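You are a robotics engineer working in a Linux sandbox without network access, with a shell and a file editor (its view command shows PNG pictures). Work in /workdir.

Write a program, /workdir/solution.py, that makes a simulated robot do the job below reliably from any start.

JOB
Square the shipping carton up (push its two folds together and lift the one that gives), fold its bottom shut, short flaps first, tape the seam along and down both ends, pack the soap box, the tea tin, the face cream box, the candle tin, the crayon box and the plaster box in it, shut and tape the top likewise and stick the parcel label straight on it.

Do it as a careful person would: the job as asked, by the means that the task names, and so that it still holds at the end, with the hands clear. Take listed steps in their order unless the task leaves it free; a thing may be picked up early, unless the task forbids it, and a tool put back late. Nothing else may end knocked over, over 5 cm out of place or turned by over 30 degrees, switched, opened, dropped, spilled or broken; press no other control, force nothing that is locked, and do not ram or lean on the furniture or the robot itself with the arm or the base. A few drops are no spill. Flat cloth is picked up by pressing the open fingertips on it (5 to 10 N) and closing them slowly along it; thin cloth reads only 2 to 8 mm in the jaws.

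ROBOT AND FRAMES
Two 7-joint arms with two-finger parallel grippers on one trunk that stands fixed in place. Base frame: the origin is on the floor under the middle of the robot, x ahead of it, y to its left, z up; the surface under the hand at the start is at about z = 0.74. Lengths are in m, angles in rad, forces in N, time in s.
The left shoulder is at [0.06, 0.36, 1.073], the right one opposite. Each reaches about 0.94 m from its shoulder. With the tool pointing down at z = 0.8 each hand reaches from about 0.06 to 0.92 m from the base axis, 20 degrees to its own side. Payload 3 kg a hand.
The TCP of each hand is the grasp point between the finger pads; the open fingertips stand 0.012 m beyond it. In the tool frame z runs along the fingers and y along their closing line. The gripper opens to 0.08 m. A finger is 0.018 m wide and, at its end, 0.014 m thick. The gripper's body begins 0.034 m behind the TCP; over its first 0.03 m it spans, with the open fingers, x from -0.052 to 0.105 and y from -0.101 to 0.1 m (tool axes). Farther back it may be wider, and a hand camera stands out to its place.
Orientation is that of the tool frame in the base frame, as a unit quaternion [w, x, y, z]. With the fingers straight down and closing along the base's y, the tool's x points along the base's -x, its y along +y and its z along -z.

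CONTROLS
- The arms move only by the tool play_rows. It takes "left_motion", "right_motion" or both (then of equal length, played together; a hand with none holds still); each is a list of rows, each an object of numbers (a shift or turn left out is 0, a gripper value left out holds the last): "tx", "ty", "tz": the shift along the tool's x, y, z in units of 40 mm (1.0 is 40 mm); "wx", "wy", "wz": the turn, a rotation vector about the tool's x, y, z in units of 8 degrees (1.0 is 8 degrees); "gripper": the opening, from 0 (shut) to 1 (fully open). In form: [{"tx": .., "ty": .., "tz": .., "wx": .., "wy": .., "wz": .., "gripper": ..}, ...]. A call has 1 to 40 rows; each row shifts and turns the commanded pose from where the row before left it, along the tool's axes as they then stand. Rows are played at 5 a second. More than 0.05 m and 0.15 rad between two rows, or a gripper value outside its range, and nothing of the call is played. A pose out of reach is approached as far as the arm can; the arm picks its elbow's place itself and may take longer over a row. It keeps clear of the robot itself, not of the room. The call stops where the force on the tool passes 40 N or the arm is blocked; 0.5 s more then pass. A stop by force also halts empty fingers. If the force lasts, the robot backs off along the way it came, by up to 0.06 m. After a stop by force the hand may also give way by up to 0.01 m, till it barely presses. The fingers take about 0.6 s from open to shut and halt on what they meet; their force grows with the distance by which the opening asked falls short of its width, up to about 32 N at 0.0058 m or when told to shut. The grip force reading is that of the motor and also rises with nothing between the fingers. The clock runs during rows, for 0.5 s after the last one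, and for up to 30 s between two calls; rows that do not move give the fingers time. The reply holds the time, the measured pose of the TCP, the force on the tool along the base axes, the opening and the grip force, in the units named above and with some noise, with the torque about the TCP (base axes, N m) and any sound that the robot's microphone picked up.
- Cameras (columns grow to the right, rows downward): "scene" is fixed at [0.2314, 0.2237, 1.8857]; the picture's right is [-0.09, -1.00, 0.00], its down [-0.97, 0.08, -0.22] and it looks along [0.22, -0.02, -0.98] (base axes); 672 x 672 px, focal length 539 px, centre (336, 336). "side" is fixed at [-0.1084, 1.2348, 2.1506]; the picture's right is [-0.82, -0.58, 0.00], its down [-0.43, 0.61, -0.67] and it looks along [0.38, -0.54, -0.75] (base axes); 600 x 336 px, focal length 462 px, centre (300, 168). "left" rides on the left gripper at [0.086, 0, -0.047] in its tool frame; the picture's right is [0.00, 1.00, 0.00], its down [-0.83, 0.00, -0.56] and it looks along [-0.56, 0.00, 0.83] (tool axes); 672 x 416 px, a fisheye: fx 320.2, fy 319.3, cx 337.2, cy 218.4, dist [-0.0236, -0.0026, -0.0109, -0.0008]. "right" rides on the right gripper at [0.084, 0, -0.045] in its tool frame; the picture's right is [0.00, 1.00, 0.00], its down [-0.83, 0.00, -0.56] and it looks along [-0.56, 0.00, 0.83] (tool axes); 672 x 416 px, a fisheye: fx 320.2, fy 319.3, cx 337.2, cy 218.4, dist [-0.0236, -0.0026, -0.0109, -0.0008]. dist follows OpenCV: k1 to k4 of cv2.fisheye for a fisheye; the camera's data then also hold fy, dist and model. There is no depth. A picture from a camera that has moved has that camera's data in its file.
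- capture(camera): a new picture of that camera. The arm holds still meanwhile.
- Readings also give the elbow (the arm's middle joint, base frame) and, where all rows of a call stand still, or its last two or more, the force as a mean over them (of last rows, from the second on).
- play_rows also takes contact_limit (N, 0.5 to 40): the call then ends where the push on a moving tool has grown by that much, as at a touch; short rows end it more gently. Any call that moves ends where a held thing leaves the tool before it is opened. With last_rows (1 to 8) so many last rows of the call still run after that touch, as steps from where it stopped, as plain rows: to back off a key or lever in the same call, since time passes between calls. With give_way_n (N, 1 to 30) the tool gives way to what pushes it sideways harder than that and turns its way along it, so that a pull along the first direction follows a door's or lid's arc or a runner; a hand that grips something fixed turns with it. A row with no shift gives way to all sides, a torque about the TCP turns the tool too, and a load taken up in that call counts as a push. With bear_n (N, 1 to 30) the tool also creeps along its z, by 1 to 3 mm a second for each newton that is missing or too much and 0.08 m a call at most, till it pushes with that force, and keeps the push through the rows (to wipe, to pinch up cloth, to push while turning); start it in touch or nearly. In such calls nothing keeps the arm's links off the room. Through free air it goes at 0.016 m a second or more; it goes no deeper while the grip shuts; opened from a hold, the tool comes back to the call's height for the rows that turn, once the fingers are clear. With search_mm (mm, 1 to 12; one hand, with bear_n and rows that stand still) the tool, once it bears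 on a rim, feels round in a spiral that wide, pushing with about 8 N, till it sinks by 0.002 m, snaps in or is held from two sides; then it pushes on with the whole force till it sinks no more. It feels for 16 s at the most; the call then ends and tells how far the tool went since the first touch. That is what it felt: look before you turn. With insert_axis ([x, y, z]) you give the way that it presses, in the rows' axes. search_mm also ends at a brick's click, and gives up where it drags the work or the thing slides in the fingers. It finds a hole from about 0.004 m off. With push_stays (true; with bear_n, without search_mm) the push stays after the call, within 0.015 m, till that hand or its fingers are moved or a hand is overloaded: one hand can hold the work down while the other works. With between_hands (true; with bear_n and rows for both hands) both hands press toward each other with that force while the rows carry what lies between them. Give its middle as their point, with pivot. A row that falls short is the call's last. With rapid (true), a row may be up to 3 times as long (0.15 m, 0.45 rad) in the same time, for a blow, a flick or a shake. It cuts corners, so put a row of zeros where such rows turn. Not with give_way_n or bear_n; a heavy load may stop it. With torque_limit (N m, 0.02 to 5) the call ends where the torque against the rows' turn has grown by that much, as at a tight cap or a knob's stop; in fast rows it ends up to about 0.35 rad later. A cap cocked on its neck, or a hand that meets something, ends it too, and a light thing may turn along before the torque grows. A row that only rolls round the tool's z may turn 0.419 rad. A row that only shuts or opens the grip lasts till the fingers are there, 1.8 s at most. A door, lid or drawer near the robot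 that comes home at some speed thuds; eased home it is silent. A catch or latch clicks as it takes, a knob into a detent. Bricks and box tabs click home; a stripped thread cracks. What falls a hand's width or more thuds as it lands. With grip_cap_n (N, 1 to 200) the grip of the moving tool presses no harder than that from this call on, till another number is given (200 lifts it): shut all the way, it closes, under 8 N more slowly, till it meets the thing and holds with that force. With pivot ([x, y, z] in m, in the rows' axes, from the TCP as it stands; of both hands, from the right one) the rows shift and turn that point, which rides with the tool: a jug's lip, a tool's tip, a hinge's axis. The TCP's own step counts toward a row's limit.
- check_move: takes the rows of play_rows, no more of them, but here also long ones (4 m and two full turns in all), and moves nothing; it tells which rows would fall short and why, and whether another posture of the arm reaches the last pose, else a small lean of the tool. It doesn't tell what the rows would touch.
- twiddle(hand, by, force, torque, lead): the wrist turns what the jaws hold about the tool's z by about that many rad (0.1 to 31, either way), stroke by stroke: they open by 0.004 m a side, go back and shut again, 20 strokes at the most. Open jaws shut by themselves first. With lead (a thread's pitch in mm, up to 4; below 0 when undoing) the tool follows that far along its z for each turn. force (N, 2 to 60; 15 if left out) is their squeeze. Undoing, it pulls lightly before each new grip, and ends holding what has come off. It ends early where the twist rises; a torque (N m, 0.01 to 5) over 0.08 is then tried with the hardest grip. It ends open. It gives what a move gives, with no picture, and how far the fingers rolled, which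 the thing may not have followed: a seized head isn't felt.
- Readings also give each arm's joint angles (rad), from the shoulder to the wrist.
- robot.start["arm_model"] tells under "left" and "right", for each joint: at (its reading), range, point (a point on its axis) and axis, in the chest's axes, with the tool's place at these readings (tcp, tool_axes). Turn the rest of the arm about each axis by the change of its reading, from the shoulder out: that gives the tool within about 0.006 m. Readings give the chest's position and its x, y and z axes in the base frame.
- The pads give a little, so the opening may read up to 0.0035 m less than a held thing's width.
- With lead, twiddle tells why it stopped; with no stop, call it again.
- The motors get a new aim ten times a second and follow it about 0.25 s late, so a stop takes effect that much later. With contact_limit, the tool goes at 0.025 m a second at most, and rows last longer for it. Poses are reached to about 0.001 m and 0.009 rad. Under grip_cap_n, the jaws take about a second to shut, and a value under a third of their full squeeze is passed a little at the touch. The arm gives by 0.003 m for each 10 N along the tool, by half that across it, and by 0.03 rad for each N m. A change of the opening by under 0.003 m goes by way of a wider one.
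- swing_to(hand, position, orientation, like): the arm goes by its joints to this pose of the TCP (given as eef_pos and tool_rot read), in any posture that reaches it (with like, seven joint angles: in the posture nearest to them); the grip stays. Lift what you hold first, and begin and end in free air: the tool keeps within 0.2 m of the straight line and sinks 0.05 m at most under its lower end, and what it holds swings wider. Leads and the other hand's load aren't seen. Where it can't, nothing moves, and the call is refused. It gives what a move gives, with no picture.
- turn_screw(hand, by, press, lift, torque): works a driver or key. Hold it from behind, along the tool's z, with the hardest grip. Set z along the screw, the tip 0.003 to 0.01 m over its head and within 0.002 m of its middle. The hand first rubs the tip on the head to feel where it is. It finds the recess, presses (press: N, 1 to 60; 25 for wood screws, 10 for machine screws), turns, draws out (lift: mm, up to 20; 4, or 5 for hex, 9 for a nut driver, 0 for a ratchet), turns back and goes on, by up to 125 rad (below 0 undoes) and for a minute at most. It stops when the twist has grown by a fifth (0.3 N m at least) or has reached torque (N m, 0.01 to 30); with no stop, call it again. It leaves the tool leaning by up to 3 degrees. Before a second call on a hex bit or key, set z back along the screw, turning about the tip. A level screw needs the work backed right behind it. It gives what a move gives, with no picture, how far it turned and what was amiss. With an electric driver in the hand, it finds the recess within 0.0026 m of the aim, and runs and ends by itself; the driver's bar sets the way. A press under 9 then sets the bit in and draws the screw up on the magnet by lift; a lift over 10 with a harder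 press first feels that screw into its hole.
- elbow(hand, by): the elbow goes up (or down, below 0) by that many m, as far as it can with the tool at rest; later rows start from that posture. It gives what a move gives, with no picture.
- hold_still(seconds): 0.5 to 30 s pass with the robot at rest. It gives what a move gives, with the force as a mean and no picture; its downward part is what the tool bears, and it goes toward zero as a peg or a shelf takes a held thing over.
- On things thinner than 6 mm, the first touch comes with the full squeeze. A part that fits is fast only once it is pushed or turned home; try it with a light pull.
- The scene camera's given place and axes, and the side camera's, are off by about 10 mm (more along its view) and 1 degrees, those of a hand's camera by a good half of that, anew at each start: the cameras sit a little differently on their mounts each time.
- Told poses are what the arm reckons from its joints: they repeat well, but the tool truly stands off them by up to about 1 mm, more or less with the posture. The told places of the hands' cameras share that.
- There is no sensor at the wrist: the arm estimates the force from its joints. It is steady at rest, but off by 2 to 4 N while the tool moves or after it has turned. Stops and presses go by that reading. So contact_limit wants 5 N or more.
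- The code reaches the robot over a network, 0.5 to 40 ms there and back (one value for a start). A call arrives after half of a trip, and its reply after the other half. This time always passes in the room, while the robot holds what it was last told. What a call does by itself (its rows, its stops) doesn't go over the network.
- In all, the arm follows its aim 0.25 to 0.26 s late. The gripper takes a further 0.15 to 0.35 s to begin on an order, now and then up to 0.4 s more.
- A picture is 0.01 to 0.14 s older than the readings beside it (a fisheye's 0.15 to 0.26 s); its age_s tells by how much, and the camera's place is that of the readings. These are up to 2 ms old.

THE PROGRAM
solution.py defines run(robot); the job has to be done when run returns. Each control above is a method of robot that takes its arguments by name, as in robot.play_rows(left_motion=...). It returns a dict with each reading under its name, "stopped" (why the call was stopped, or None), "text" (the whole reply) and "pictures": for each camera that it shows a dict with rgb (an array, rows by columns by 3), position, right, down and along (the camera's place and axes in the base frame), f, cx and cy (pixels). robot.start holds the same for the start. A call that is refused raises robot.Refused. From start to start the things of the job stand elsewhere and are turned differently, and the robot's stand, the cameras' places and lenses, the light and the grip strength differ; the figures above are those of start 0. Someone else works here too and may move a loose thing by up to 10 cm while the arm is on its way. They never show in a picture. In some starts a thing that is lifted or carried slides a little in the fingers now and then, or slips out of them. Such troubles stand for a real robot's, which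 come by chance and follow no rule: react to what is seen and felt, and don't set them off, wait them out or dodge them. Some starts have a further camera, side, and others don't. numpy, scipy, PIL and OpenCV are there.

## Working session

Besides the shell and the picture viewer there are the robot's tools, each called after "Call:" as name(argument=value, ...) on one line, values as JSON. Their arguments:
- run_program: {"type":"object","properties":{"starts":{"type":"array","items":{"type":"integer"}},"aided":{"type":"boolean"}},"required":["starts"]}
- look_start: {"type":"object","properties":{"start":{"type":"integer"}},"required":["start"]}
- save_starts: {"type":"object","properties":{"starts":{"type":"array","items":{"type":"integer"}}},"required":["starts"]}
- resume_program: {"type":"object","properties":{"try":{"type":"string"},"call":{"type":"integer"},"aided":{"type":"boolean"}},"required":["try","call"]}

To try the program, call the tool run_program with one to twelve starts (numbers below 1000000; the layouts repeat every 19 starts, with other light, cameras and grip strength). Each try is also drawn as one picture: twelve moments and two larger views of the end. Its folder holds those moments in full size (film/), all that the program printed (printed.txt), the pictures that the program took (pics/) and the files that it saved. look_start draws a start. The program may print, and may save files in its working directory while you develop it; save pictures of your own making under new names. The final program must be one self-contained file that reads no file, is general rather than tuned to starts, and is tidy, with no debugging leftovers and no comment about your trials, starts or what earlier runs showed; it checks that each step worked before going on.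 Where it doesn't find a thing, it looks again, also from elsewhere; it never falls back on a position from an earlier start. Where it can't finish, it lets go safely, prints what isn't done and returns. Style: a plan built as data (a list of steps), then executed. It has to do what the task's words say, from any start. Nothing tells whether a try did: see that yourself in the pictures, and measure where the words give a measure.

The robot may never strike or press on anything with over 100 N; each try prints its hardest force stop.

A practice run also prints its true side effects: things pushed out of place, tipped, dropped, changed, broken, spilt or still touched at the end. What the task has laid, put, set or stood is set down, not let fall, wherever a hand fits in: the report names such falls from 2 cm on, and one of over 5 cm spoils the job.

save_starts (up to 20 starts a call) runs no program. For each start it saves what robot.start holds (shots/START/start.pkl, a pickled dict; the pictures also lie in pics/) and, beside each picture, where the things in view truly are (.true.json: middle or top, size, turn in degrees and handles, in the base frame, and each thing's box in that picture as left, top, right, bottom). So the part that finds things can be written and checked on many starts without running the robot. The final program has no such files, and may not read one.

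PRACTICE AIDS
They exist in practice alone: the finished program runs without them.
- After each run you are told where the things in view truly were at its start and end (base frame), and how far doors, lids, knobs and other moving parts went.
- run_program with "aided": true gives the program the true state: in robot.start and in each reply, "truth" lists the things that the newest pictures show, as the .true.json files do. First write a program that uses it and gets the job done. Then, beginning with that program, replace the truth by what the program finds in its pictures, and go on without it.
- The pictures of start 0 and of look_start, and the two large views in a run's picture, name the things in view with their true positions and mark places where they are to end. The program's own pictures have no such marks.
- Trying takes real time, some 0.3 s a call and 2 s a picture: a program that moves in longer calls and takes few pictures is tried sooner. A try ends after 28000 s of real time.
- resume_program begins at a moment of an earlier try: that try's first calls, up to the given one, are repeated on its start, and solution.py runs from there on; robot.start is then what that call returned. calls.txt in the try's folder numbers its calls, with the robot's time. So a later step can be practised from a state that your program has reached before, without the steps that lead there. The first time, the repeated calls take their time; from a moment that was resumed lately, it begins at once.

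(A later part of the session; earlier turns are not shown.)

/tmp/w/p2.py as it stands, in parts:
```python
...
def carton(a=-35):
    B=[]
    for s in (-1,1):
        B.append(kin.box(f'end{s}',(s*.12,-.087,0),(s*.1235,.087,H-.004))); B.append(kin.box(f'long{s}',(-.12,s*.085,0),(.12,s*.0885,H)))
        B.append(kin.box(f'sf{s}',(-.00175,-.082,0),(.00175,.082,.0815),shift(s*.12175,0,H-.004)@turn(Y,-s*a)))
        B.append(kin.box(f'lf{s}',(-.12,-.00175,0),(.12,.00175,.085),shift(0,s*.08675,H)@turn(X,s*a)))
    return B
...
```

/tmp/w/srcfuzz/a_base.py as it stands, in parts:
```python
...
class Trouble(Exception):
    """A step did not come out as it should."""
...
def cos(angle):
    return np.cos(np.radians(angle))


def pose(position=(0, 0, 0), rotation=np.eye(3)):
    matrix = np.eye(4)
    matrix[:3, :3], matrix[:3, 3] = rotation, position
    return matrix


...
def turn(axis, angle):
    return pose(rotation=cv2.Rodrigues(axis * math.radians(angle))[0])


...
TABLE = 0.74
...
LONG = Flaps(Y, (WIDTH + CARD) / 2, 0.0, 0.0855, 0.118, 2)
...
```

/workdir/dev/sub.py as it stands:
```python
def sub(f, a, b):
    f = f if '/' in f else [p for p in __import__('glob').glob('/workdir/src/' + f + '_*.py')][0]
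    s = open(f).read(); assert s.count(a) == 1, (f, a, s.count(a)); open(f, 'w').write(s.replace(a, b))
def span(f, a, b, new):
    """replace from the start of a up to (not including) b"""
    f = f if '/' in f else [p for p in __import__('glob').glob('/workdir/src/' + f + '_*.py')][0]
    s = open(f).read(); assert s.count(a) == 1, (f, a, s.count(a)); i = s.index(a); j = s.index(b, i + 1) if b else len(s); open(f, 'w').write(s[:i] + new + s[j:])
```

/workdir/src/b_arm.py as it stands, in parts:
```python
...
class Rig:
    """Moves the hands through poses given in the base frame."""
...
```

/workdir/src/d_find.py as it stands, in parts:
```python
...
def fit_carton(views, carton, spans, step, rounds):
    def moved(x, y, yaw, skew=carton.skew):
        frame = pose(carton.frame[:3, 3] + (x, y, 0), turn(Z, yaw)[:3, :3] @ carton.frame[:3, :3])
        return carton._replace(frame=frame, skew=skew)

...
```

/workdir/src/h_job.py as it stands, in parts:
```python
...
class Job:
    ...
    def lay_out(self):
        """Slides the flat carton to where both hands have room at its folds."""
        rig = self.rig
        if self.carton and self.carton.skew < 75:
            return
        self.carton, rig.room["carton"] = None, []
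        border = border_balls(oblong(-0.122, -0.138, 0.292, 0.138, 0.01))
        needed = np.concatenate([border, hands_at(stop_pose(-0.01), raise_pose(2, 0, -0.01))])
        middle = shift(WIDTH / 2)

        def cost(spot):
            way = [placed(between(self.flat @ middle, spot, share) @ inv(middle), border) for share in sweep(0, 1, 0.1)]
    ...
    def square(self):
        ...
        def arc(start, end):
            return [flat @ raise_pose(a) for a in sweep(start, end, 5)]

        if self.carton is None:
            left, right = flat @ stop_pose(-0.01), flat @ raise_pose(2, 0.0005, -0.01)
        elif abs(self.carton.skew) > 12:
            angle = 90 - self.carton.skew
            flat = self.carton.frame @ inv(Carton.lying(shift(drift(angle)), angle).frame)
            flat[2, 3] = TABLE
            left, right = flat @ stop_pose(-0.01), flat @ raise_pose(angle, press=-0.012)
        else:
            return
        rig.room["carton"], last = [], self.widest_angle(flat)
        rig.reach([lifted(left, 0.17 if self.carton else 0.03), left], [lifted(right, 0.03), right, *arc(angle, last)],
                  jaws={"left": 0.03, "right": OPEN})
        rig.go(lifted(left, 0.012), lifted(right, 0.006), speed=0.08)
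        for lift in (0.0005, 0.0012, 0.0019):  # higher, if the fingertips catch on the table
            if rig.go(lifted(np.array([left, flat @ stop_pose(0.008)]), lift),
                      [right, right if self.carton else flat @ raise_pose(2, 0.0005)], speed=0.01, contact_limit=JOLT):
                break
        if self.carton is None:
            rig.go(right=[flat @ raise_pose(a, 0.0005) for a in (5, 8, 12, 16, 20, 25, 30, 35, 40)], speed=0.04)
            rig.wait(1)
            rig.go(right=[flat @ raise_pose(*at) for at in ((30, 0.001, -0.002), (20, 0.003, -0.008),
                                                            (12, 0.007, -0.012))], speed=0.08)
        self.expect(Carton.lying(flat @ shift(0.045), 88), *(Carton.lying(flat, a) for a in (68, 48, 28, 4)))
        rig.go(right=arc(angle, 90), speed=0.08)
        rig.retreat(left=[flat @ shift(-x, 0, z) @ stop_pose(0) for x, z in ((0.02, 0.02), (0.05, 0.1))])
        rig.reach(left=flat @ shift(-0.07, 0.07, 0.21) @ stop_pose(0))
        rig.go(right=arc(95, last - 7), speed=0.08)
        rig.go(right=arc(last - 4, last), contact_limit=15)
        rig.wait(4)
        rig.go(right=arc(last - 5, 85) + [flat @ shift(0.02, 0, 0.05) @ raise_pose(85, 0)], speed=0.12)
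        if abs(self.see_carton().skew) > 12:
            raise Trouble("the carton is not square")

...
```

```bash
cd /workdir && cat > /tmp/e.py <<'E'
exec(open('/workdir/dev/sub.py').read())
sub('d','''        frame = pose(carton.frame[:3, 3] + (x, y, 0), turn(Z, yaw)[:3, :3] @ carton.frame[:3, :3])
''','''        rise = abs(carton.frame[2, 1]) * LONG.hinge * (cos(skew) - cos(carton.skew))  # if it lies on its side
        frame = pose(carton.frame[:3, 3] + (x, y, rise), turn(Z, yaw)[:3, :3] @ carton.frame[:3, :3])
''')
sub('h','self.carton.skew < 75','self.carton.skew < 85')
sub('h','''            flat[2, 3] = TABLE
            left, right''','''            flat[2, 3], angle = TABLE, max(angle - 4, 4)  # the inner finger presses it down to a known angle
            left, right''')
sub('h','for a in (68, 48, 28, 4)))','for a in (68, 48, 28, 12, 2)))')
sub('h','''        rig.go(right=arc(angle, 90), speed=0.08)
''','''        rig.go(right=arc(angle, 90), speed=0.04)
''')
E
python3 /tmp/e.py; cat > /tmp/x_raise.py <<'E'
_go = Rig.go; FAILS = [11, 4, 15]
def go(self, left=None, right=None, **k):
    if left is None and right is not None and np.ndim(right) == 3 and k.get('speed') == .04 and len(right) > 10 and FAILS:
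        _go(self, right=right[:FAILS.pop(0)], **k); raise Trouble('injected')
    return _go(self, left, right, **k)
Rig.go = go
E
dev/res "072_68:3:3" /tmp/x_raise.py; sed -n 330,700p src/h_job.py
```

```text
072_start68 call 32
2744 solution.py
        def set_down(frame, angle, *by_way_of):
            rig.go(**hands(*by_way_of, (lifted(frame, 0.02), -SQUEEZE, angle)), speed=0.2)
            rig.go(**hands((frame, -SQUEEZE, angle), (frame, 0.006, angle)), speed=0.04)
            rig.go(**hands((lifted(frame, 0.01), 0.025, angle), (lifted(frame, 0.07), 0.06, angle)))

        def carry_on():
            done = np.argmin([norm(rig.aim["left"] - tool) for tool in hands(*carry)["left"]])
            set_down(*((end, last, *carry[done:]) if done else (start, first)))

        rig.reach(**hands((lifted(start, 0.04), 0.04, first), (start, 0, first), *carry, (end, 0.02, last)),
                  jaws=dict.fromkeys(HANDS, 0.03))
        rig.go(**hands((start, 0.012, first)), speed=0.15)
        idle = squeeze()
        rig.go(**hands((start, -SQUEEZE, first)), speed=0.03)
        if squeeze() - idle < 6:
            raise Trouble("the carton is not between the hands")
        self.expect(after, before)
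        self.put_down["left"] = carry_on
        set_down(end, last, *carry)
        del self.put_down["left"]
        if apart(self.see_carton().frame, after.frame)[1] > 45:
            raise Trouble("the carton has not turned over")

    def tumbling_spot(self, half, *grips):
        """Room to turn the carton, and for the hands at these heights and angles."""
        hands = [shift(z=z) @ squeeze_pose(side, half + 0.02, angle) for z, angle in grips for side in (-1, 1)]
        return self.free_spot(np.concatenate([hands_at(*hands), beads((0, 0, 0.01), (0, 0, 0.27), 0.15)]),
                              level(*self.work_spot()[:3, 3], -90), range(-105, -69, 5), 0.11)

    def upturn(self):
        """Stands the carton on its top flaps."""
        half, height = LENGTH / 2 + CARD, LONG.length + HEIGHT / 2 + 0.001
        spot = self.tumbling_spot(half, (height, -60))

        def middle():
            return level(*apply(self.carton.frame, (0, 0, -HEIGHT / 2)), yaw_of(self.carton.frame))

        if self.carton.frame[2, 2] > 0.5:
            return
        if self.left_span(middle()) < 0.295:
            self.tumble(middle(), lifted(spot, middle()[2, 3] - TABLE), half, -5, -5)
        # Named the other way round, it will be turned clockwise, so that its dragging flaps keep it square.
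        self.tumble(middle(), lifted(spot, height), half, 30, -60,
                    lambda carton: carton._replace(frame=carton.frame @ turn(Z, 180)))

    def draw_carton(self, goal):
        """Draws the carton over the table by its right flap."""
        rig, frame, angle = self.rig, self.carton.frame, self.carton.upper[2]
        pinch = pose(flap_point(LONG, -1, angle, 0.07)) @ turn(X, -angle * (angle < -15))
        shares = sweep(0, 1, 8 / max(apart(frame, goal)[1], 8))
        path = rig.easiest("right", [[between(frame, goal, share) @ pinch @ axes(-Z, way * X) for share in shares]
                                     for way in (-1, 1)])
        rig.reach(right=[path[0] @ shift(z=-0.04), *path], jaws={"right": 0.04})
        rig.go(right=path[0], speed=0.12)
        rig.jaws("right", 0)
        self.expect(self.carton._replace(frame=goal), self.carton)
        rig.go(right=[lifted(tool, 0.004) for tool in path], speed=0.1)
        rig.jaws("right", 0.04)
        rig.go(right=rig.aim["right"] @ shift(z=-0.06))

    def bring(self):
        """Takes the carton to the work spot: by a flap or, once the flaps are folded, between both hands."""
        goal = self.carton_home = lifted(self.work_spot(), self.carton.frame[2, 3] - TABLE)
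        for _ in range(4):
            if not self.astray(0.012, 3):
                return
            if self.carton.upper[2] > 30:
                self.tumble(self.carton.frame @ WAIST, goal @ WAIST, WIDTH / 2 + CARD, -15, -15)
            else:
                self.draw_carton(goal)
                self.see_carton()
        if self.astray():
            raise Trouble("the carton does not follow to the work spot")

    def turn_upright(self):
        """Two quarter turns, end over end."""
        half, on_end, upright = WIDTH / 2 + CARD, LENGTH / 2 + CARD + 0.001, 0.075
        self.carton_home = None
        spot = self.tumbling_spot(half, (on_end + 0.015, -62), (upright, 28))
        if self.carton.taped and self.carton.frame[2, 2] > 0.5:
            self.tumble(self.carton.frame @ WAIST, lifted(spot, on_end), half, -60, 30)
        if self.carton.taped:
            frame = self.carton.frame
            self.tumble(level(*apply(frame, (0.015, 0, -upright)), yaw_of(frame @ turn(Z, -90))),
                        lifted(spot, upright + CARD), half, -62, 28,
                        lambda carton: Carton(carton.frame @ shift(z=-HEIGHT) @ turn(Y, 180), 0, lower=(90,) * 4))

    # ------------------------------------------------------------------------ flaps

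    def bend(self, flaps, angle, sway=0.0):
        """Creases a pair of flaps to this angle, from which they spring about half way back.

        Swaying to and fro on the table lets a carton that is out of square give way to them.
        """
        rig, carton, inward, paths = self.rig, self.carton, angle >= 0, {}
        far_hand = "right" if flaps is SHORT and apply(carton.frame, 0.2 * X)[1] < 0.03 else "left"
        upper = list(carton.upper)
        for hand in HANDS:
            side = 1 if hand == far_hand else -1
            k = flaps.first + (side > 0)
            arc = [carton.frame @ bend_pose(hand, flaps, side, a, inward)
                   for a in np.linspace(upper[k], angle, 31 if sway else abs(angle) // 12 + 4)]
            beside = pose(carton.frame[:3, :3] @ flaps.out * side * (0.016 if inward else -0.012)) @ arc[0]
            back = [arc[round(share * (len(arc) - 1))] for share in (0.85, 0.7, 0.5)]
            arc = [pose(carton.frame[:3, 1] * sway * sin(60 * n) * (n > 6)) @ tool for n, tool in enumerate(arc)]
            paths[hand] = [lifted(beside, 0.045), beside, *arc], [*back, lifted(back[-1], 0.08)]
            upper[k] = (upper[k] + angle) / 2
        rig.reach(**{hand: there for hand, (there, _) in paths.items()}, jaws=dict.fromkeys(HANDS, OPEN))
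        rig.go(**{hand: there[1:] for hand, (there, _) in paths.items()}, speed=0.12)
        rig.wait(1)
        rig.go(**{hand: back for hand, (_, back) in paths.items()}, speed=0.15)
        self.expect(carton._replace(upper=upper))
        return self.see_carton().upper[flaps.first:flaps.first + 2]

    def spread(self, flaps):
        if max(self.bend(flaps, -92)) > -30:
            raise Trouble("a flap is still in the way")

    def gather(self, flaps, angle):
        if min(self.bend(flaps, angle)) < angle - 40:
            raise Trouble("a flap still stands out")

    def fold_short(self, angle):
        if min(self.bend(SHORT, angle, 0.011 if abs(self.carton.skew) > 1.5 else 0)) < 45:
            raise Trouble("a short flap is still open")

    def fold_long(self):
        """Pins the short flaps and folds the long ones over them; the left hand stays on these."""
        rig, frame = self.rig, self.carton.frame
        right, left = self.carton.upper[2:]
        push = [frame @ push_pose(angle) for angle in sweep(right, max(right, 45), 8)]
        ready = push[0] @ shift(z=-0.018)
        flatten = [frame @ push_pose(angle) for angle in (52, 60, 70, 80, 94) if angle > right]
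        work = [ready @ shift(z=-0.03), *push, flatten[0]]
        if max(right, left) < 35:
            over, near, pin, *away = (frame @ shift(0, y, z) @ pin_pose()
                                      for y, z in ((-0.01, 0.11), (-0.01, 0.03), (0, 0), (0.01, 0.03), (0.03, 0.12)))
            rig.reach([over, pin], work, jaws={"left": OPEN, "right": 0})
            rig.go([near, pin], ready, speed=0.1)
            rig.go(right=push, speed=0.08)
            rig.retreat(left=away)
        else:
            rig.reach(right=work, jaws={"right": 0})
            rig.go(right=push, speed=0.04)
        rig.go(right=flatten, speed=0.08)
        self.expect(self.carton._replace(upper=(90, 90, 90, left)))
        hold = [frame @ hold_pose(angle) for angle in sweep(min(left, 70), 90, 10)]
        beside = hold[0] @ shift(0, 0.015)
        rig.reach(left=[lifted(beside, 0.05), *hold], jaws={"left": 0.06})
        rig.go(left=[beside, *hold[:-1]], speed=0.1)
        rig.bear("left", hold[-1], 16)
        rig.go(right=frame @ shift(0.01, -0.05, 0.07) @ push_pose(92))
        self.expect(self.carton._replace(upper=(90,) * 4))

    def see_seam(self):
        frame = self.carton.frame
        self.rig.reach(right=look_pose(apply(frame, (0.03, 0, -0.02)), yaw_of(frame) + 85, 42, 0.36))
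        if min(self.locate_carton("right").upper) < 90:
            raise Trouble("a long flap is still open")
        if self.astray():
            raise Trouble("the carton has slid out of the tape gun's reach")

    # ------------------------------------------------------------------------ taping

    def slide_gun(self, goal):
        """Slides the gun on the table with the fingertips, so that the hand's body stays high."""
        rig = self.rig
        start, end = (lifted(gun @ GUN_GRIP, 0.035) for gun in (self.gun, goal))
        rig.reach(right=[lifted(start, 0.035), start, end], jaws={"right": 0.045})
        rig.go(right=start, speed=0.08)
        rig.jaws("right", 0)
        rig.go(right=end, speed=0.05)
        rig.jaws("right", 0.045)
        self.gun, rig.room["gun"] = goal, gun_boxes(goal)

    def see_gun(self):
        """Looks at the gun, which should lie flat and near its place."""
        self.rig.reach(right=self.gun @ shift(0.03, 0, 0.17) @ GUN_GRIP, jaws={"right": 0.045})
        gun = find_gun(self.eyes.snap("right"), **table_area(self.table))
        if self.gun_home is None:
            self.gun_home = self.gun if gun is None else gun
        self.gun_lost = gun is None or np.greater(apart(gun, self.gun_home), (0.07, 30)).any()
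        if self.gun_lost:
            raise Trouble("the tape gun does not lie in its place")
        self.gun, self.rig.room["gun"], self.rescues = gun, gun_boxes(gun), 0

    def seek_gun(self):
        """Looks over the table, up to the tray, for the gun that may have fallen, and then from close by."""
        rig, area = self.rig, table_area(self.table)
        area["high"][1] = self.tray[1, 3] - 0.12
        solids = rig.boxes(but=("gun", "items", "rack", "shelf", "stand"))
        views = self.eyes.corrected(self.look_round(vec(0, 0, 0.03)))
        gun = find_fallen_gun(Space(views, solids), **area)
        middle = apply(self.gun if gun is None else gun, (0.06, 0, 0))
        for bearings in ((0, 20, -20), (70, 50, 90), (-70, -50, -90)):
            with suppress(Trouble):
                rig.reach(right=self.vantage("right", middle, bearings, (60, 72), (0.32, 0.38)))
            views += self.eyes.snap("right")
        gun = find_fallen_gun(Space(views, solids), **area)
        if gun is None:
            raise Trouble("the tape gun is not to be seen")
        rig.room["gun"] = gun_boxes(gun)
        return gun

    def cramp(self, tools, opening):
        """0 if a hand at these poses has room beside everything but the gun."""
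        balls = np.concatenate([placed(tool, hand_balls(opening)) for tool in tools])
        return 10 * max(0.008 - clearance(balls, self.rig.boxes(but=("gun",))), 0)

    def drag_gun(self, gun):
        """Draws the gun into the open by pressing on its top, which also tips over one that stands on edge."""
        rig, up = self.rig, gun[:3, 2] * math.copysign(1, gun[2, 2])
        flat, others = level(*gun[:2, 3], GUN_HEIGHT, yaw_of(gun)), rig.boxes(but=("gun", "table", "stand"))
        top = apply(gun, (0.125, 0.012, 0)) + min(0.029 / (up[2] + 1e-6), 0.066) * Z

        def cost(by):
            gaps = clearance(np.array([placed(pose(by * share) @ gun, GUN_SHAPE) for share in sweep(0, 1, 0.2)]), others)
            return (10 * max(min(gaps[0], 0.02) - gaps.min(), 0) + 5 * max(0.03 - gaps[-1], 0)
                    + 10 * max(self.table[0, 3] + 0.1 - top[0] - by[0], 0) - 1.5 * (unit(by) @ up) ** 2
                    + min(self.cramp(rescue(pose(by) @ flat, flat, 0, spin)[0][:2], 0.047) for spin in (0, 180))
                    + apart(pose(by) @ gun, self.gun_home)[0])

        by = min(shifts(0.06, 0.1, 0.15), key=cost)
        tools = [fingertip(top, turn(np.cross(Z, unit(by)), lean) @ turn(Z, yaw) @ DOWN)
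                 for lean in (0, 15, 30) for yaw in range(0, 360, 30)]
        paths = [[lifted(tool, 0.04), tool, pose(by) @ tool] for tool in tools]
        over, tool, _ = rig.easiest("right", paths, [self.cramp(path, 0) + k / 1000 for k, path in enumerate(paths)])
        if self.cramp([tool], 0) > 0.15:
            raise Trouble("the hand does not get at the fallen tape gun")
        rig.reach(right=[over, tool], jaws={"right": 0})
        rig.go(right=lifted(tool, -0.03), contact_limit=6)
        for _ in range(3):
            rig.bear("right", rig.aim["right"], 10)
            rig.retreat(right=pose(by / 3) @ rig.aim["right"], speed=0.05)
        rig.rise("right")

    def rescue_gun(self):
        """Finds the fallen gun, frees it till the hand can take it, and lays it in its place again."""
        rig = self.rig

        def cost(way):
            return (rig.effort("right", way[0]) + self.cramp(way[0], 0.047) + rig.effort("right", way[1]) / 2
                    + min(rig.effort("right", way[0] + way[1]), 0.03))

        for drags in range(5):
            gun = self.seek_gun()
            rig.reach(left=self.watch("left", 0.42))
            take, lay, load = min((rescue(gun, self.gun_home, lean, spin)
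                                   for lean in (0, 20, -20, 40) for spin in (0, 180)), key=cost)
            if cost((take, lay)) < 0.11 + 0.04 * drags:
                break
            self.drag_gun(gun)
            self.see_flaps_again()
        else:
            raise Trouble("the fallen tape gun does not come free")
        rig.reach(right=take + lay if rig.effort("right", take + lay) < 0.08 else take, jaws={"right": 0.047})
        rig.go(right=take[1], contact_limit=10)
        if apart(rig.tool("right"), take[1])[0] > 0.008 or not 0.017 < rig.jaws("right", 0) < 0.028:
            raise Trouble("the hand does not get round the fallen tape gun")
        rig.jaws("right", LIGHT_HOLD)

        def lay_over():
            rig.jaws("right", 0)
            rig.reach(right=lay)
            rig.jaws("right", LIGHT_HOLD)
            rig.go(right=lay[:-1], speed=0.1)
            rig.go(right=lay[-1], contact_limit=10)

        rig.room["gun"], rig.load["right"], self.put_down["right"] = [], load, lay_over
        rig.retreat(right=take[2], speed=0.12)
        lay_over()
        self.release("right", 0.047)
        rig.rise("right")
        self.gun, rig.room["gun"] = self.gun_home, gun_boxes(self.gun_home)
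        self.see_gun()

    def take_gun(self):
        rig = self.rig
        self.see_gun()
        others = rig.boxes(but=("table", "gun"))

        def cramped(gun):
            gap = clearance(placed(gun @ GUN_GRIP, hand_balls(0.045)), others)
            return 10 * max(0.008 - gap, 0) + apart(gun, self.gun)[0]

        free = min((self.gun @ shift(-back) for back in sweep(0, 0.04, 0.01)), key=cramped)
        if apart(free, self.gun)[0] > 0.005:
            self.slide_gun(free)
        grip = self.gun @ GUN_GRIP
        rig.reach(right=[lifted(grip, 0.05), grip])
        rig.go(right=grip, contact_limit=10)
        if apart(rig.tool("right"), grip)[0] > 0.005:
            raise Trouble("the hand does not get round the tape gun")
        if rig.jaws("right", 0) > 0.026:
            rig.rise("right", by=0.002, jaws={"right": 0.04})
            rig.jaws("right", 0)
        if not 0.017 < rig.opening("right") < 0.026:
            raise Trouble("the tape gun is not in the hand")
        rig.room["gun"], rig.load["right"] = [], GUN_SAGGING
        self.put_down["right"], self.gun_slip = self.lower_gun, pose()
        rig.rise("right", by=0.11)

    def lower_gun(self):
        """Lays the gun where it was taken from, by feel, since it may have slid in the fingers."""
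        rig, grip = self.rig, self.gun @ GUN_GRIP @ self.gun_slip
        if rig.opening("right") > 0.01:
            rig.load["right"] = GUN_SAGGING
            rig.reach(right=[lifted(grip, 0.11), grip])
            rig.go(right=lifted(grip, 0.001), contact_limit=16)
        rig.room["gun"] = gun_boxes(self.gun)

    def unhook_gun(self, handle, twist):
        """Lifts the gun while it pries the jaws or twists the hand; True if it did.

        The roller of a gun that has slid out of the fingers a little catches behind the carton's edge.
        """
        rig, rises = self.rig, 0
        while rises < 5 and (rig.opening("right") > handle + 0.0007
                             or apart(rig.tool("right"), rig.aim["right"])[1] > twist):
            rig.rise("right", by=0.005, speed=0.02)
            rises += 1
        return rises > 0

    def start_tape(self):
        """Straightens the gun in the fingers, presses the tape's end on the far wall and rolls up over the edge."""
        rig, frame = self.rig, self.carton.frame
        rig.reach(right=frame @ TAPE_TRACK)
        rig.go(right=frame @ GUN_STRAIGHTEN[1:3], spin=20)
        rig.go(right=frame @ GUN_STRAIGHTEN[3], speed=0.03)
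        rig.go(right=[*frame @ GUN_STRAIGHTEN[4:], *frame @ TAPE_APPROACH], speed=0.18)
        rig.heard.clear()
        handle = rig.opening("right")
        rig.go(right=frame @ TAPE_CLIMB, speed=0.04, spin=25)
        self.unhook_gun(handle, 0.9)
        if "rip" not in rig.heard:
            rig.rise("right", by=0.04)
            raise Trouble("the tape has not stuck to the carton")

    def run_tape(self):
        """Runs the gun along the seam and down the near end, and cuts the tape there.

        The tape ties the gun to the carton, so a stop on the way does not end the run.
        """
        rig, frame = self.rig, self.carton.frame
        brace, rig.load["right"] = frame @ brace_pose(), GUN_STRAIGHT

        def roll(track, **options):
            with suppress(Trouble):
                rig.go(right=frame @ track @ self.gun_slip, **options)

        with suppress(Trouble):
            handle = rig.opening("right")
            for _ in range(3):
                rig.bear("right", lifted(rig.aim["right"], -0.004), 8)
                self.gun_slip = shift(rig.tool("right")[2, 3] - (frame @ TAPE_TOUCH)[2, 3])
                roll(TAPE_ONSET, speed=0.04)
                if not self.unhook_gun(handle, 2):
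                    break
        roll(TAPE_FAR_HALF, speed=0.07)
        with suppress(Trouble):
            rig.rise("left", by=0.03, speed=0.1)
            rig.reach(left=[lifted(brace, 0.03), brace], jaws={"left": OPEN})
            rig.bear("left", brace, 20)
        roll(TAPE_NEAR_HALF, speed=0.15)
        rig.heard.clear()
        roll(TAPE_DESCENT, speed=0.04, spin=18)
        for cut in (TAPE_CUT, *TAPE_CUT_HARDER):
            roll(cut, speed=0.06, spin=18)
            if "snap" in rig.heard:
                break
        roll(TAPE_LEAVE, speed=0.15)
```

Call:
resume_program(try="072_start68", call=32, aided=true)

```text
start 68: the program ran to its end; ended at 210 s after 71 calls; force stops 2, the hardest at 54 N; side effects: none; picture: runs/074_start68/film.png
truly, at the start (base frame, m): shipping carton middle [0.617, 0.268, 0.742], turned -90.0 degrees; soap box middle [0.74, 0.682, 0.758], turned -112.0 degrees; shipping carton inside top [0.573, 0.267, 0.828], turned -90.0 degrees; tea tin middle [0.698, 0.591, 0.765], turned -95.0 degrees; face cream box middle [0.656, 0.5, 0.765], turned -119.0 degrees; candle tin middle [0.662, 0.718, 0.761], turned -150.0 degrees; crayon box middle [0.62, 0.627, 0.754], turned -117.0 degrees; plaster box middle [0.578, 0.536, 0.757], turned -111.0 degrees; parcel label middle [0.598, -0.27, 0.815], turned -105.0 degrees; shipping carton back bottom flap middle [0.525, 0.097, 0.752], turned to 0.0 degrees (shut 90.0, open 0.0); picking tray middle [0.659, 0.609, 0.747], turned -115.0 degrees; shipping carton left bottom flap middle [0.527, 0.302, 0.749], turned to 0.0 degrees (shut 90.0, open 0.0); blue tape gun middle [0.578, -0.095, 0.769], turned -2.0 degrees; shipping carton back wall middle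 [0.618, 0.098, 0.752], turned to 178.0 degrees (shut 90.0, open 0.0); shipping carton front bottom flap middle [0.523, 0.267, 0.742], turned to 0.0 degrees (shut 90.0, open 0.0); shipping carton left wall middle [0.617, 0.303, 0.749], turned to 2.0 degrees (shut 90.0, open 0.0)
truly, at the end (base frame, m): shipping carton middle [0.514, 0.281, 0.742], turned -82.0 degrees; soap box middle [0.74, 0.682, 0.758], turned -112.0 degrees; shipping carton inside top [0.469, 0.275, 0.828], turned -82.0 degrees; tea tin middle [0.698, 0.591, 0.765], turned -95.0 degrees; face cream box middle [0.656, 0.5, 0.765], turned -119.0 degrees; candle tin middle [0.662, 0.718, 0.761], turned -150.0 degrees; crayon box middle [0.62, 0.627, 0.754], turned -117.0 degrees; plaster box middle [0.578, 0.536, 0.757], turned -111.0 degrees; parcel label middle [0.598, -0.27, 0.815], turned -105.0 degrees; shipping carton back bottom flap middle [0.421, 0.264, 0.915], turned to 0.3 degrees (shut 90.0, open 0.0); shipping carton back wall middle [0.514, 0.277, 0.915], turned to 91.5 degrees (shut 90.0, open 0.0); shipping carton left bottom flap middle [0.408, 0.388, 0.829], turned to -0.6 degrees (shut 90.0, open 0.0); shipping carton right bottom flap middle [0.441, 0.146, 0.828], turned to 0.1 degrees (shut 90.0, open 0.0); shipping carton left wall middle [0.497, 0.399, 0.829], turned to 88.5 degrees (shut 90.0, open 0.0); shipping carton back top flap middle [0.607, 0.289, 0.915], turned to 0.2 degrees (shut 90.0, open 0.0); shipping carton right wall middle [0.53, 0.158, 0.829], turned to 88.5 degrees (shut 90.0, open 0.0)
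truly, parts that move: shipping carton back bottom flap turns from 90 (shut) to 0 (open) degrees: 0 at the start, 0 to 0.3 on the way, 0.3 at the end; shipping carton left bottom flap turns from 90 (shut) to 0 (open) degrees: 0 at the start, -0.9 to 0 on the way, -0.6 at the end; shipping carton back wall turns from 90 (shut) to 0 (open) degrees: 178 at the start, 45 to 178 on the way, 91.5 at the end; shipping carton front bottom flap turns from 90 (shut) to 0 (open) degrees: 0 at the start, 0 to 1 on the way, 0.6 at the end; shipping carton left wall turns from 90 (shut) to 0 (open) degrees: 2 at the start, 2 to 107.9 on the way, 88.5 at the end; shipping carton left top flap turns from 90 (shut) to 0 (open) degrees: 0 at the start, -0.8 to 0.6 on the way, 0.2 at the end; shipping carton front top flap turns from 90 (shut) to 0 (open) degrees: 0 at the start, 0 to 1 on the way, 0.5 at the end; shipping carton back top flap turns from 90 (shut) to 0 (open) degrees: 0 at the start, 0 to 0.2 on the way, 0.2 at the end
trouble 3 #42 square:1832>go:2742 stopped in row 23 (left hand): the force on the tool passed its limit 
trouble 3 #61 square:1832>go:2742 injected
trouble 3 #82 square:1832>go:2742 injected
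flaws [] left 0
```

```bash
cd /workdir && dev/lg 074 2 3 | grep -E "lw=|CARTON|TROUBLE|STOP|==" | head -50; dev/lg 072_start71 9 10 | head -120
```

```text
== 3 square the carton up (call 32,cpu 0,14:15)
 #39 play18 t=72.9 R(.534,.077,.874) F(-1,-12,7) o80.0 | lw=41 
 #41 play8 t=76.6 R(.532,.028,.791) F(-1,1,-2) o80.0 | lw=11 C=530,281,742,-90,0 
 #42 play23 t=81.9 R(.533,.117,.902) F(1,-0,0) o80.0 | lw=61 C=531,283,742,-90,0 STOP stopped in row 23 (left hand): the force on the tool passed its limit at 40 N
TROUBLE square:1832>go:2742
 #45 play13 t=86.2 L(.529,.416,.955) F(-0,1,-0) o40.3 R(.533,.118,1.070) F(1,2,-2) o80.0 | lw=11 C=528,310,742,-91,0 
CARTON (.475,.227,-91) sk 78 [0 0 0 0] moved [71. 2.] err [-0. -0.] 0 -1 0
== 2 make room round the flat carton (call 53,cpu 8,14:16)
== 3 square the carton up (call 53,cpu 8,14:16)
 #60 play15 t=120.6 L(.531,.433,.754) F(-1,-0,-1) o30.2 R(.521,.049,.778) F(-0,-0,0) o80.0 | lw=8 C=528,303,742,-91,0 
 #61 play9 t=123.0 R(.525,.073,.820) F(-1,-16,4) o80.0 | lw=24 C=529,311,742,-91,0 
TROUBLE square:1832>go:2742
 #64 play13 t=127.1 L(.531,.438,.951) F(1,12,-8) o39.8 R(.525,.076,1.023) F(0,-12,2) o80.3 | lw=32 C=529,307,933,-91,3 
 #65 play8 t=128.2 L(.495,.437,.985) F(-1,0,0) o40.3 R(.518,.074,1.044) F(-4,1,-1) o80.0 | lw=5 C=522,289,755,-83,6 heard: thud STOP stopped in row 3 (left hand): the force on the tool passed its limi
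CARTON (.481,.192,-81) sk 84 [0 0 0 0] moved [106. 10.] err [-0. -0.] 0 -1 1
== 2 make room round the flat carton (call 74,cpu 16,14:17)
== 3 square the carton up (call 74,cpu 16,14:17)
 #82 play31 t=166.5 R(.543,.137,.915) F(2,-11,6) o80.0 | lw=72 C=522,271,742,-81,0 
TROUBLE square:1832>go:2742
 #85 play13 t=171.0 L(.498,.405,.955) F(0,0,1) o40.3 R(.540,.142,1.069) F(0,-0,-0) o80.0 | lw=14 C=509,300,742,-82,0 
CARTON (.470,.212,-82) sk 75 [0 0 0 0] moved [67. 1.] err [1. 0.] 0 -1 1
== 2 make room round the flat carton (call 89,cpu 23,14:18)
== 3 square the carton up (call 89,cpu 23,14:18)
 #92 play15 t=186.0 L(.494,.421,.754) F(0,0,1) o30.2 R(.543,.045,.786) F(-2,-1,0) o80.0 | lw=12 C=511,291,742,-82,0 
 #93 play35 t=193.5 R(.523,.199,.918) F(-1,-10,0) o80.0 | lw=108 C=519,236,744,-82,0 
 #94 play3 t=194.8 L(.486,.479,.854) F(-0,0,2) o30.2 | lw=101 C=515,258,742,-82,0 
 #99 play13 t=207.1 R(.527,.173,.981) F(0,2,-1) o80.0 | lw=89 C=514,281,742,-82,0 
CARTON (.462,.271,-82) sk 2 [0 0 0 0] moved [24. 0.] err [-1. -1.] 0 0 1
--- 072_start71
== 9 take the tape gun (call 107,cpu 59,13:37)
 #108 play11 t=217.0 R(.524,-.143,.924) F(0,4,2) o45.2 | 
GUN (.453,-.143,1) err [-1. -1.] 1
 #111 play3 t=219.9 R(.494,-.142,.804) F(-0,1,-1) o45.2 | 
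 #112 play2 t=222.4 R(.494,-.142,.754) F(-1,-0,1) o45.2 | 
 #113 play1 t=224.1 R(.493,-.142,.755) F(0,-0,2) o21.9 M.2 | bluet@r=39,0,-14,16,-14 
 #114 play3 t=225.4 R(.493,-.142,.864) F(-1,-0,-4) o21.9 M.2 | 
== 10 start the tape on the bottom's far end (call 114,cpu 60,13:38)
WAY right .14 swings 1 [ .3 .2 .1 2.4 -0. .5 .5] [.1 .3 .3 1.6 .9 1.2 1.6]
 #115 play3 t=231.6 R(.494,-.142,.965) F(1,-0,0) o1.4 | 
 #116 swin t=232.7 R(.504,-.135,.973) F(-2,0,0) o.0 | bbf=88 fbf=87 STOP stopped (right hand): the held thing left the tool; the commanded pose is now the measured one
 #117 play1 t=233.4 L(.409,.103,.941) F(-1,-1,19) o59.5 | bbf=90 fbf=90 
TROUBLE start_tape:2184>reach:519
Trouble in the step 'start the tape on the bottom's far end': stopped (right hand): the held thing left the tool; the commanded pose is now the measured one
 #119 play1 t=234.6 R(.503,-.136,.973) F(-1,1,2) o13.9 | 
 #120 play7 t=236.6 R(.503,-.136,1.071) F(-1,1,0) o13.9 | 
== 9 take the tape gun (call 123,cpu 66,13:38)
 #124 play12 t=244.7 R(.523,-.142,.925) F(-1,0,1) o45.1 | bluet=435,-222,769,13,0 
GUN (.433,-.221,13) err [-2. 1.] 0
TROUBLE take_gun:2136>see_gun:2041
Trouble in the step 'take the tape gun': the tape gun does not lie in its place
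 #128 play1 t=248.6 L(.409,.101,.947) F(-1,1,4) o69.9 | bbf=84 fbf=83 
 #129 play1 t=249.6 R(.523,-.142,.925) F(0,0,1) o55.1 | 
 #130 play10 t=252.1 L(.409,.105,1.067) F(-2,-2,-2) o70.0 R(.523,-.142,1.070) F(0,1,-1) o55.1 | bbf=53 fbf=53 lbf=88 C=459,192,876,-174,90 
WAY right .06 swings 1 [ .4 -.1 .1 2.2 0. 1. .4] [ .1 -.6 .6 2.4 .6 .9 -.7]
 #131 play10 t=255.1 L(.420,.252,1.134) F(-1,-1,-0) o70.0 | 
 #132 play1 t=256.0 R(.524,-.142,1.110) F(1,0,-1) o55.1 | 
 #133 swin t=258.9 R(.389,-.038,1.178) F(-0,-1,0) o55.1 | 
 #134 play1 t=259.8 R(.389,-.038,1.137) F(-1,-0,0) o55.1 | 
CARTON (.466,.105,6) sk 1 [88 90 54 52] moved [6. 0.] err [-1. -0.] 0 0 2
 #138 play9 t=266.6 L(.421,.451,1.147) F(-2,-1,-2) o70.0 R(.420,-.120,1.150) F(0,1,1) o55.1 | 
 #142 play5 t=269.3 L(.501,.501,1.109) F(-0,-4,-1) o70.0 R(.519,.050,1.112) F(-1,-3,2) o55.1 | 
 #146 play8 t=272.8 L(.501,.621,1.107) F(-1,-2,0) o70.0 R(.500,-.101,1.130) F(1,1,-1) o55.1 | 
WAY right .03 swings 1 [-.2 0. .9 1.8 -.2 1.6 1.5] [ .2 .2 -.1 1.7 .1 1.9 .1]
 #150 play1 t=274.9 R(.500,-.100,1.170) F(1,1,-0) o55.1 | 
 #151 swin t=277.4 R(.520,-.280,1.130) F(0,-1,1) o55.1 | 
 #152 play1 t=278.3 R(.520,-.280,1.090) F(-1,-2,1) o55.1 | 
 #153 play11 t=281.0 L(.501,.321,1.127) F(-2,-1,-3) o70.0 | 
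WAY right .05 swings 2 [ .2 .2 -.1 1.7 .1 1.9 .1] [-.1 -.3 .4 2.2 .3 1.4 -.4]
 #157 play2 t=284.5 R(.520,-.280,1.150) F(0,-2,1) o55.1 | 
 #158 swin t=286.1 R(.470,-.170,1.002) F(-0,-3,2) o55.1 | 
 #159 swin t=287.5 R(.450,-.200,1.190) F(-0,-1,-0) o55.1 | 
 #160 play2 t=288.5 R(.450,-.200,1.130) F(-0,-1,1) o55.1 | 
 #161 play10 t=291.3 L(.521,.202,1.126) F(-1,-1,-1) o70.0 | 
FALLEN (.435,-.222,13) [0. 0. 1. .77] err [ 1. -5. 0.] [0. 0. 2.] [.35]
 #165 play5 t=300.9 R(.423,-.212,1.006) F(-1,1,2) o55.1 | 
 #168 play9 t=304.6 R(.470,-.279,1.006) F(-1,-1,1) o55.1 | 
 #171 play17 t=309.8 R(.471,-.145,1.006) F(2,2,0) o55.1 | 
FALLEN (.435,-.222,13) [0. 0. 1. .77] err [ 2. -3. 0.] [0. 0. 1.] [.42]
 #174 play8 t=320.8 L(.407,.298,1.177) F(-2,0,0) o70.0 | 
WAY right .04 swings 1 [-.4 -.3 .9 2.4 .2 .9 1.6] [ .1 0. .2 2.8 -0. .3 .1]
 #175 play1 t=324.0 R(.471,-.144,1.046) F(2,2,1) o46.9 | 
 #176 swin t=326.7 R(.399,-.234,.869) F(-0,0,1) o46.9 | 
 #177 play1 t=327.6 R(.399,-.234,.829) F(1,-1,1) o46.9 | 
 #178 play2 t=330.5 R(.398,-.234,.769) F(-2,-1,2) o46.9 | 
 #179 play1 t=332.4 R(.398,-.234,.769) F(-3,1,1) o21.9 M-.1 | bluet@r=-39,-0,-0,17,-0 
 #180 play1 t=333.6 R(.398,-.234,.769) F(-2,1,2) o21.9 M-.2 | 
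 #181 play13 t=337.3 R(.399,-.234,1.078) F(-2,1,-5) o21.9 M-.2 | bluet@r=-6,-0,43,17,135 
 #182 play1 t=338.3 R(.399,-.234,1.078) F(-4,0,-5) o21.9 M-.3 | 
WAY right .06 swings 2 [ .1 -.6 .2 2.6 .1 1.1 0. ] [ .1 0. .2 2.2 -.5 .4 .8]
 #183 play2 t=341.3 R(.398,-.234,1.139) F(-2,-0,-6) o21.9 M-.1 | 
 #184 swin t=343.2 R(.524,-.176,1.250) F(-1,1,-6) o21.9 M.3 | 
 #185 swin t=344.9 R(.643,-.141,1.140) F(0,2,-6) o21.9 M.5 | 
 #186 play2 t=346.6 R(.643,-.141,1.079) F(0,2,-5) o21.9 M.4 | 
 #187 play1 t=348.0 R(.643,-.142,1.081) F(-1,3,-6) o21.9 M-.2 | bluet@r=29,-0,38,17,114 
 #188 play28 t=351.9 R(.443,-.143,.984) F(-2,2,-1) o18.9 | bluet=446,-79,773,-115,90 STOP stopped in row 17 (right hand): the held thing left the tool; the commanded pose is now the measured one
 #189 play1 t=352.6 L(.406,.298,1.179) F(-1,0,0) o70.0 | 
Trouble in the step 'see that the bottom is shut': stopped in row 17 (right hand): the held thing left the tool; the commanded pose is now the measured one
 #190 play1 t=354.5 R(.444,-.143,.983) F(-2,3,-1) o.0 | 
 #191 play5 t=356.1 R(.644,-.140,1.080) F(-2,2,-2) o.0 | 
 #192 play1 t=357.2 R(.644,-.140,1.080) F(-2,1,-1) o20.1 M-.1 | 
 #193 play28 t=362.9 R(.391,-.143,.854) F(-3,2,1) o19.9 | bluet=451,-80,772,-115,90 STOP stopped in row 26 (right hand): the force on the tool passed its limit at 40 N
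Trouble in the step 'see that the bottom is shut': stopped in row 26 (right hand): the force on the tool passed its limit at 40 N
 #194 play1 t=364.0 R(.391,-.143,.854) F(-1,2,0) o.0 | 
WAY right .72 swings 0
Trouble in the step 'see that the bottom is shut': the right arm finds no clear way
 #195 play1 t=367.0 R(.391,-.143,.854) F(-2,2,1) o.0 | 
WAY right .72 swings 0
 #196 play8 t=371.3 R(.643,-.140,1.080) F(-2,2,-1) o.0 | 
 #197 play1 t=372.5 R(.643,-.141,1.080) F(-0,3,-1) o20.1 M.0 | 
 #198 play28 t=378.1 R(.389,-.144,.854) F(-0,0,-1) o20.1 M.0 | STOP stopped in row 26 (right hand): the force on the tool passed its limit at 40 N
Trouble in the step 'see that the bottom is shut': stopped in row 26 (right hand): the force on the tool passed its limit at 40 N
 #199 play1 t=379.3 R(.389,-.144,.854) F(-0,0,0) o.0 | 
WAY right .62 swings 2 [-0. 0. .5 2.8 -.6 .2 1.1] [ .1 0. .2 2.2 -.5 .4 .8]
 #200 play2 t=382.0 R(.390,-.144,.914) F(1,-0,-1) o.0 | 
 #201 swin t=384.4 R(.342,-.011,1.615) F(-0,4,-2) o.0 | 
 #202 swin t=386.3 R(.643,-.141,1.139) F(-2,2,1) o.0 | 
 #203 play2 t=387.2 R(.643,-.141,1.080) F(-1,2,-2) o.0 | 
 #204 play1 t=388.4 R(.643,-.141,1.079) F(-0,2,-0) o20.1 M.1 | 
 #205 play28 t=394.1 R(.396,-.141,.853) F(-1,0,2) o20.1 M.0 | bluet=457,-80,772,-115,90 STOP stopped in row 27 (right hand): the force on the tool passed its limit at 40 N
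Trouble in the step 'see that the bottom is shut': stopped in row 27 (right hand): the force on the tool passed its limit at 40 N
 #206 play1 t=395.3 R(.395,-.141,.853) F(-2,1,0) o.0 | 
WAY right .71 swings 0
 #207 play8 t=400.2 R(.643,-.141,1.081) F(-0,2,-2) o.0 | 
 #208 play1 t=401.4 R(.643,-.141,1.081) F(-1,3,-1) o20.1 M-.0 | 
 #209 play28 t=407.9 R(.414,-.142,.806) F(-3,0,4) o20.1 M-.3 | bluet=438,-73,769,-105,0 STOP stopped in row 28 (right hand): the force on the tool passed its limit at 60 N
Trouble in the step 'see that the bottom is shut': stopped in row 28 (right hand): the force on the tool passed its limit at 60 N
```

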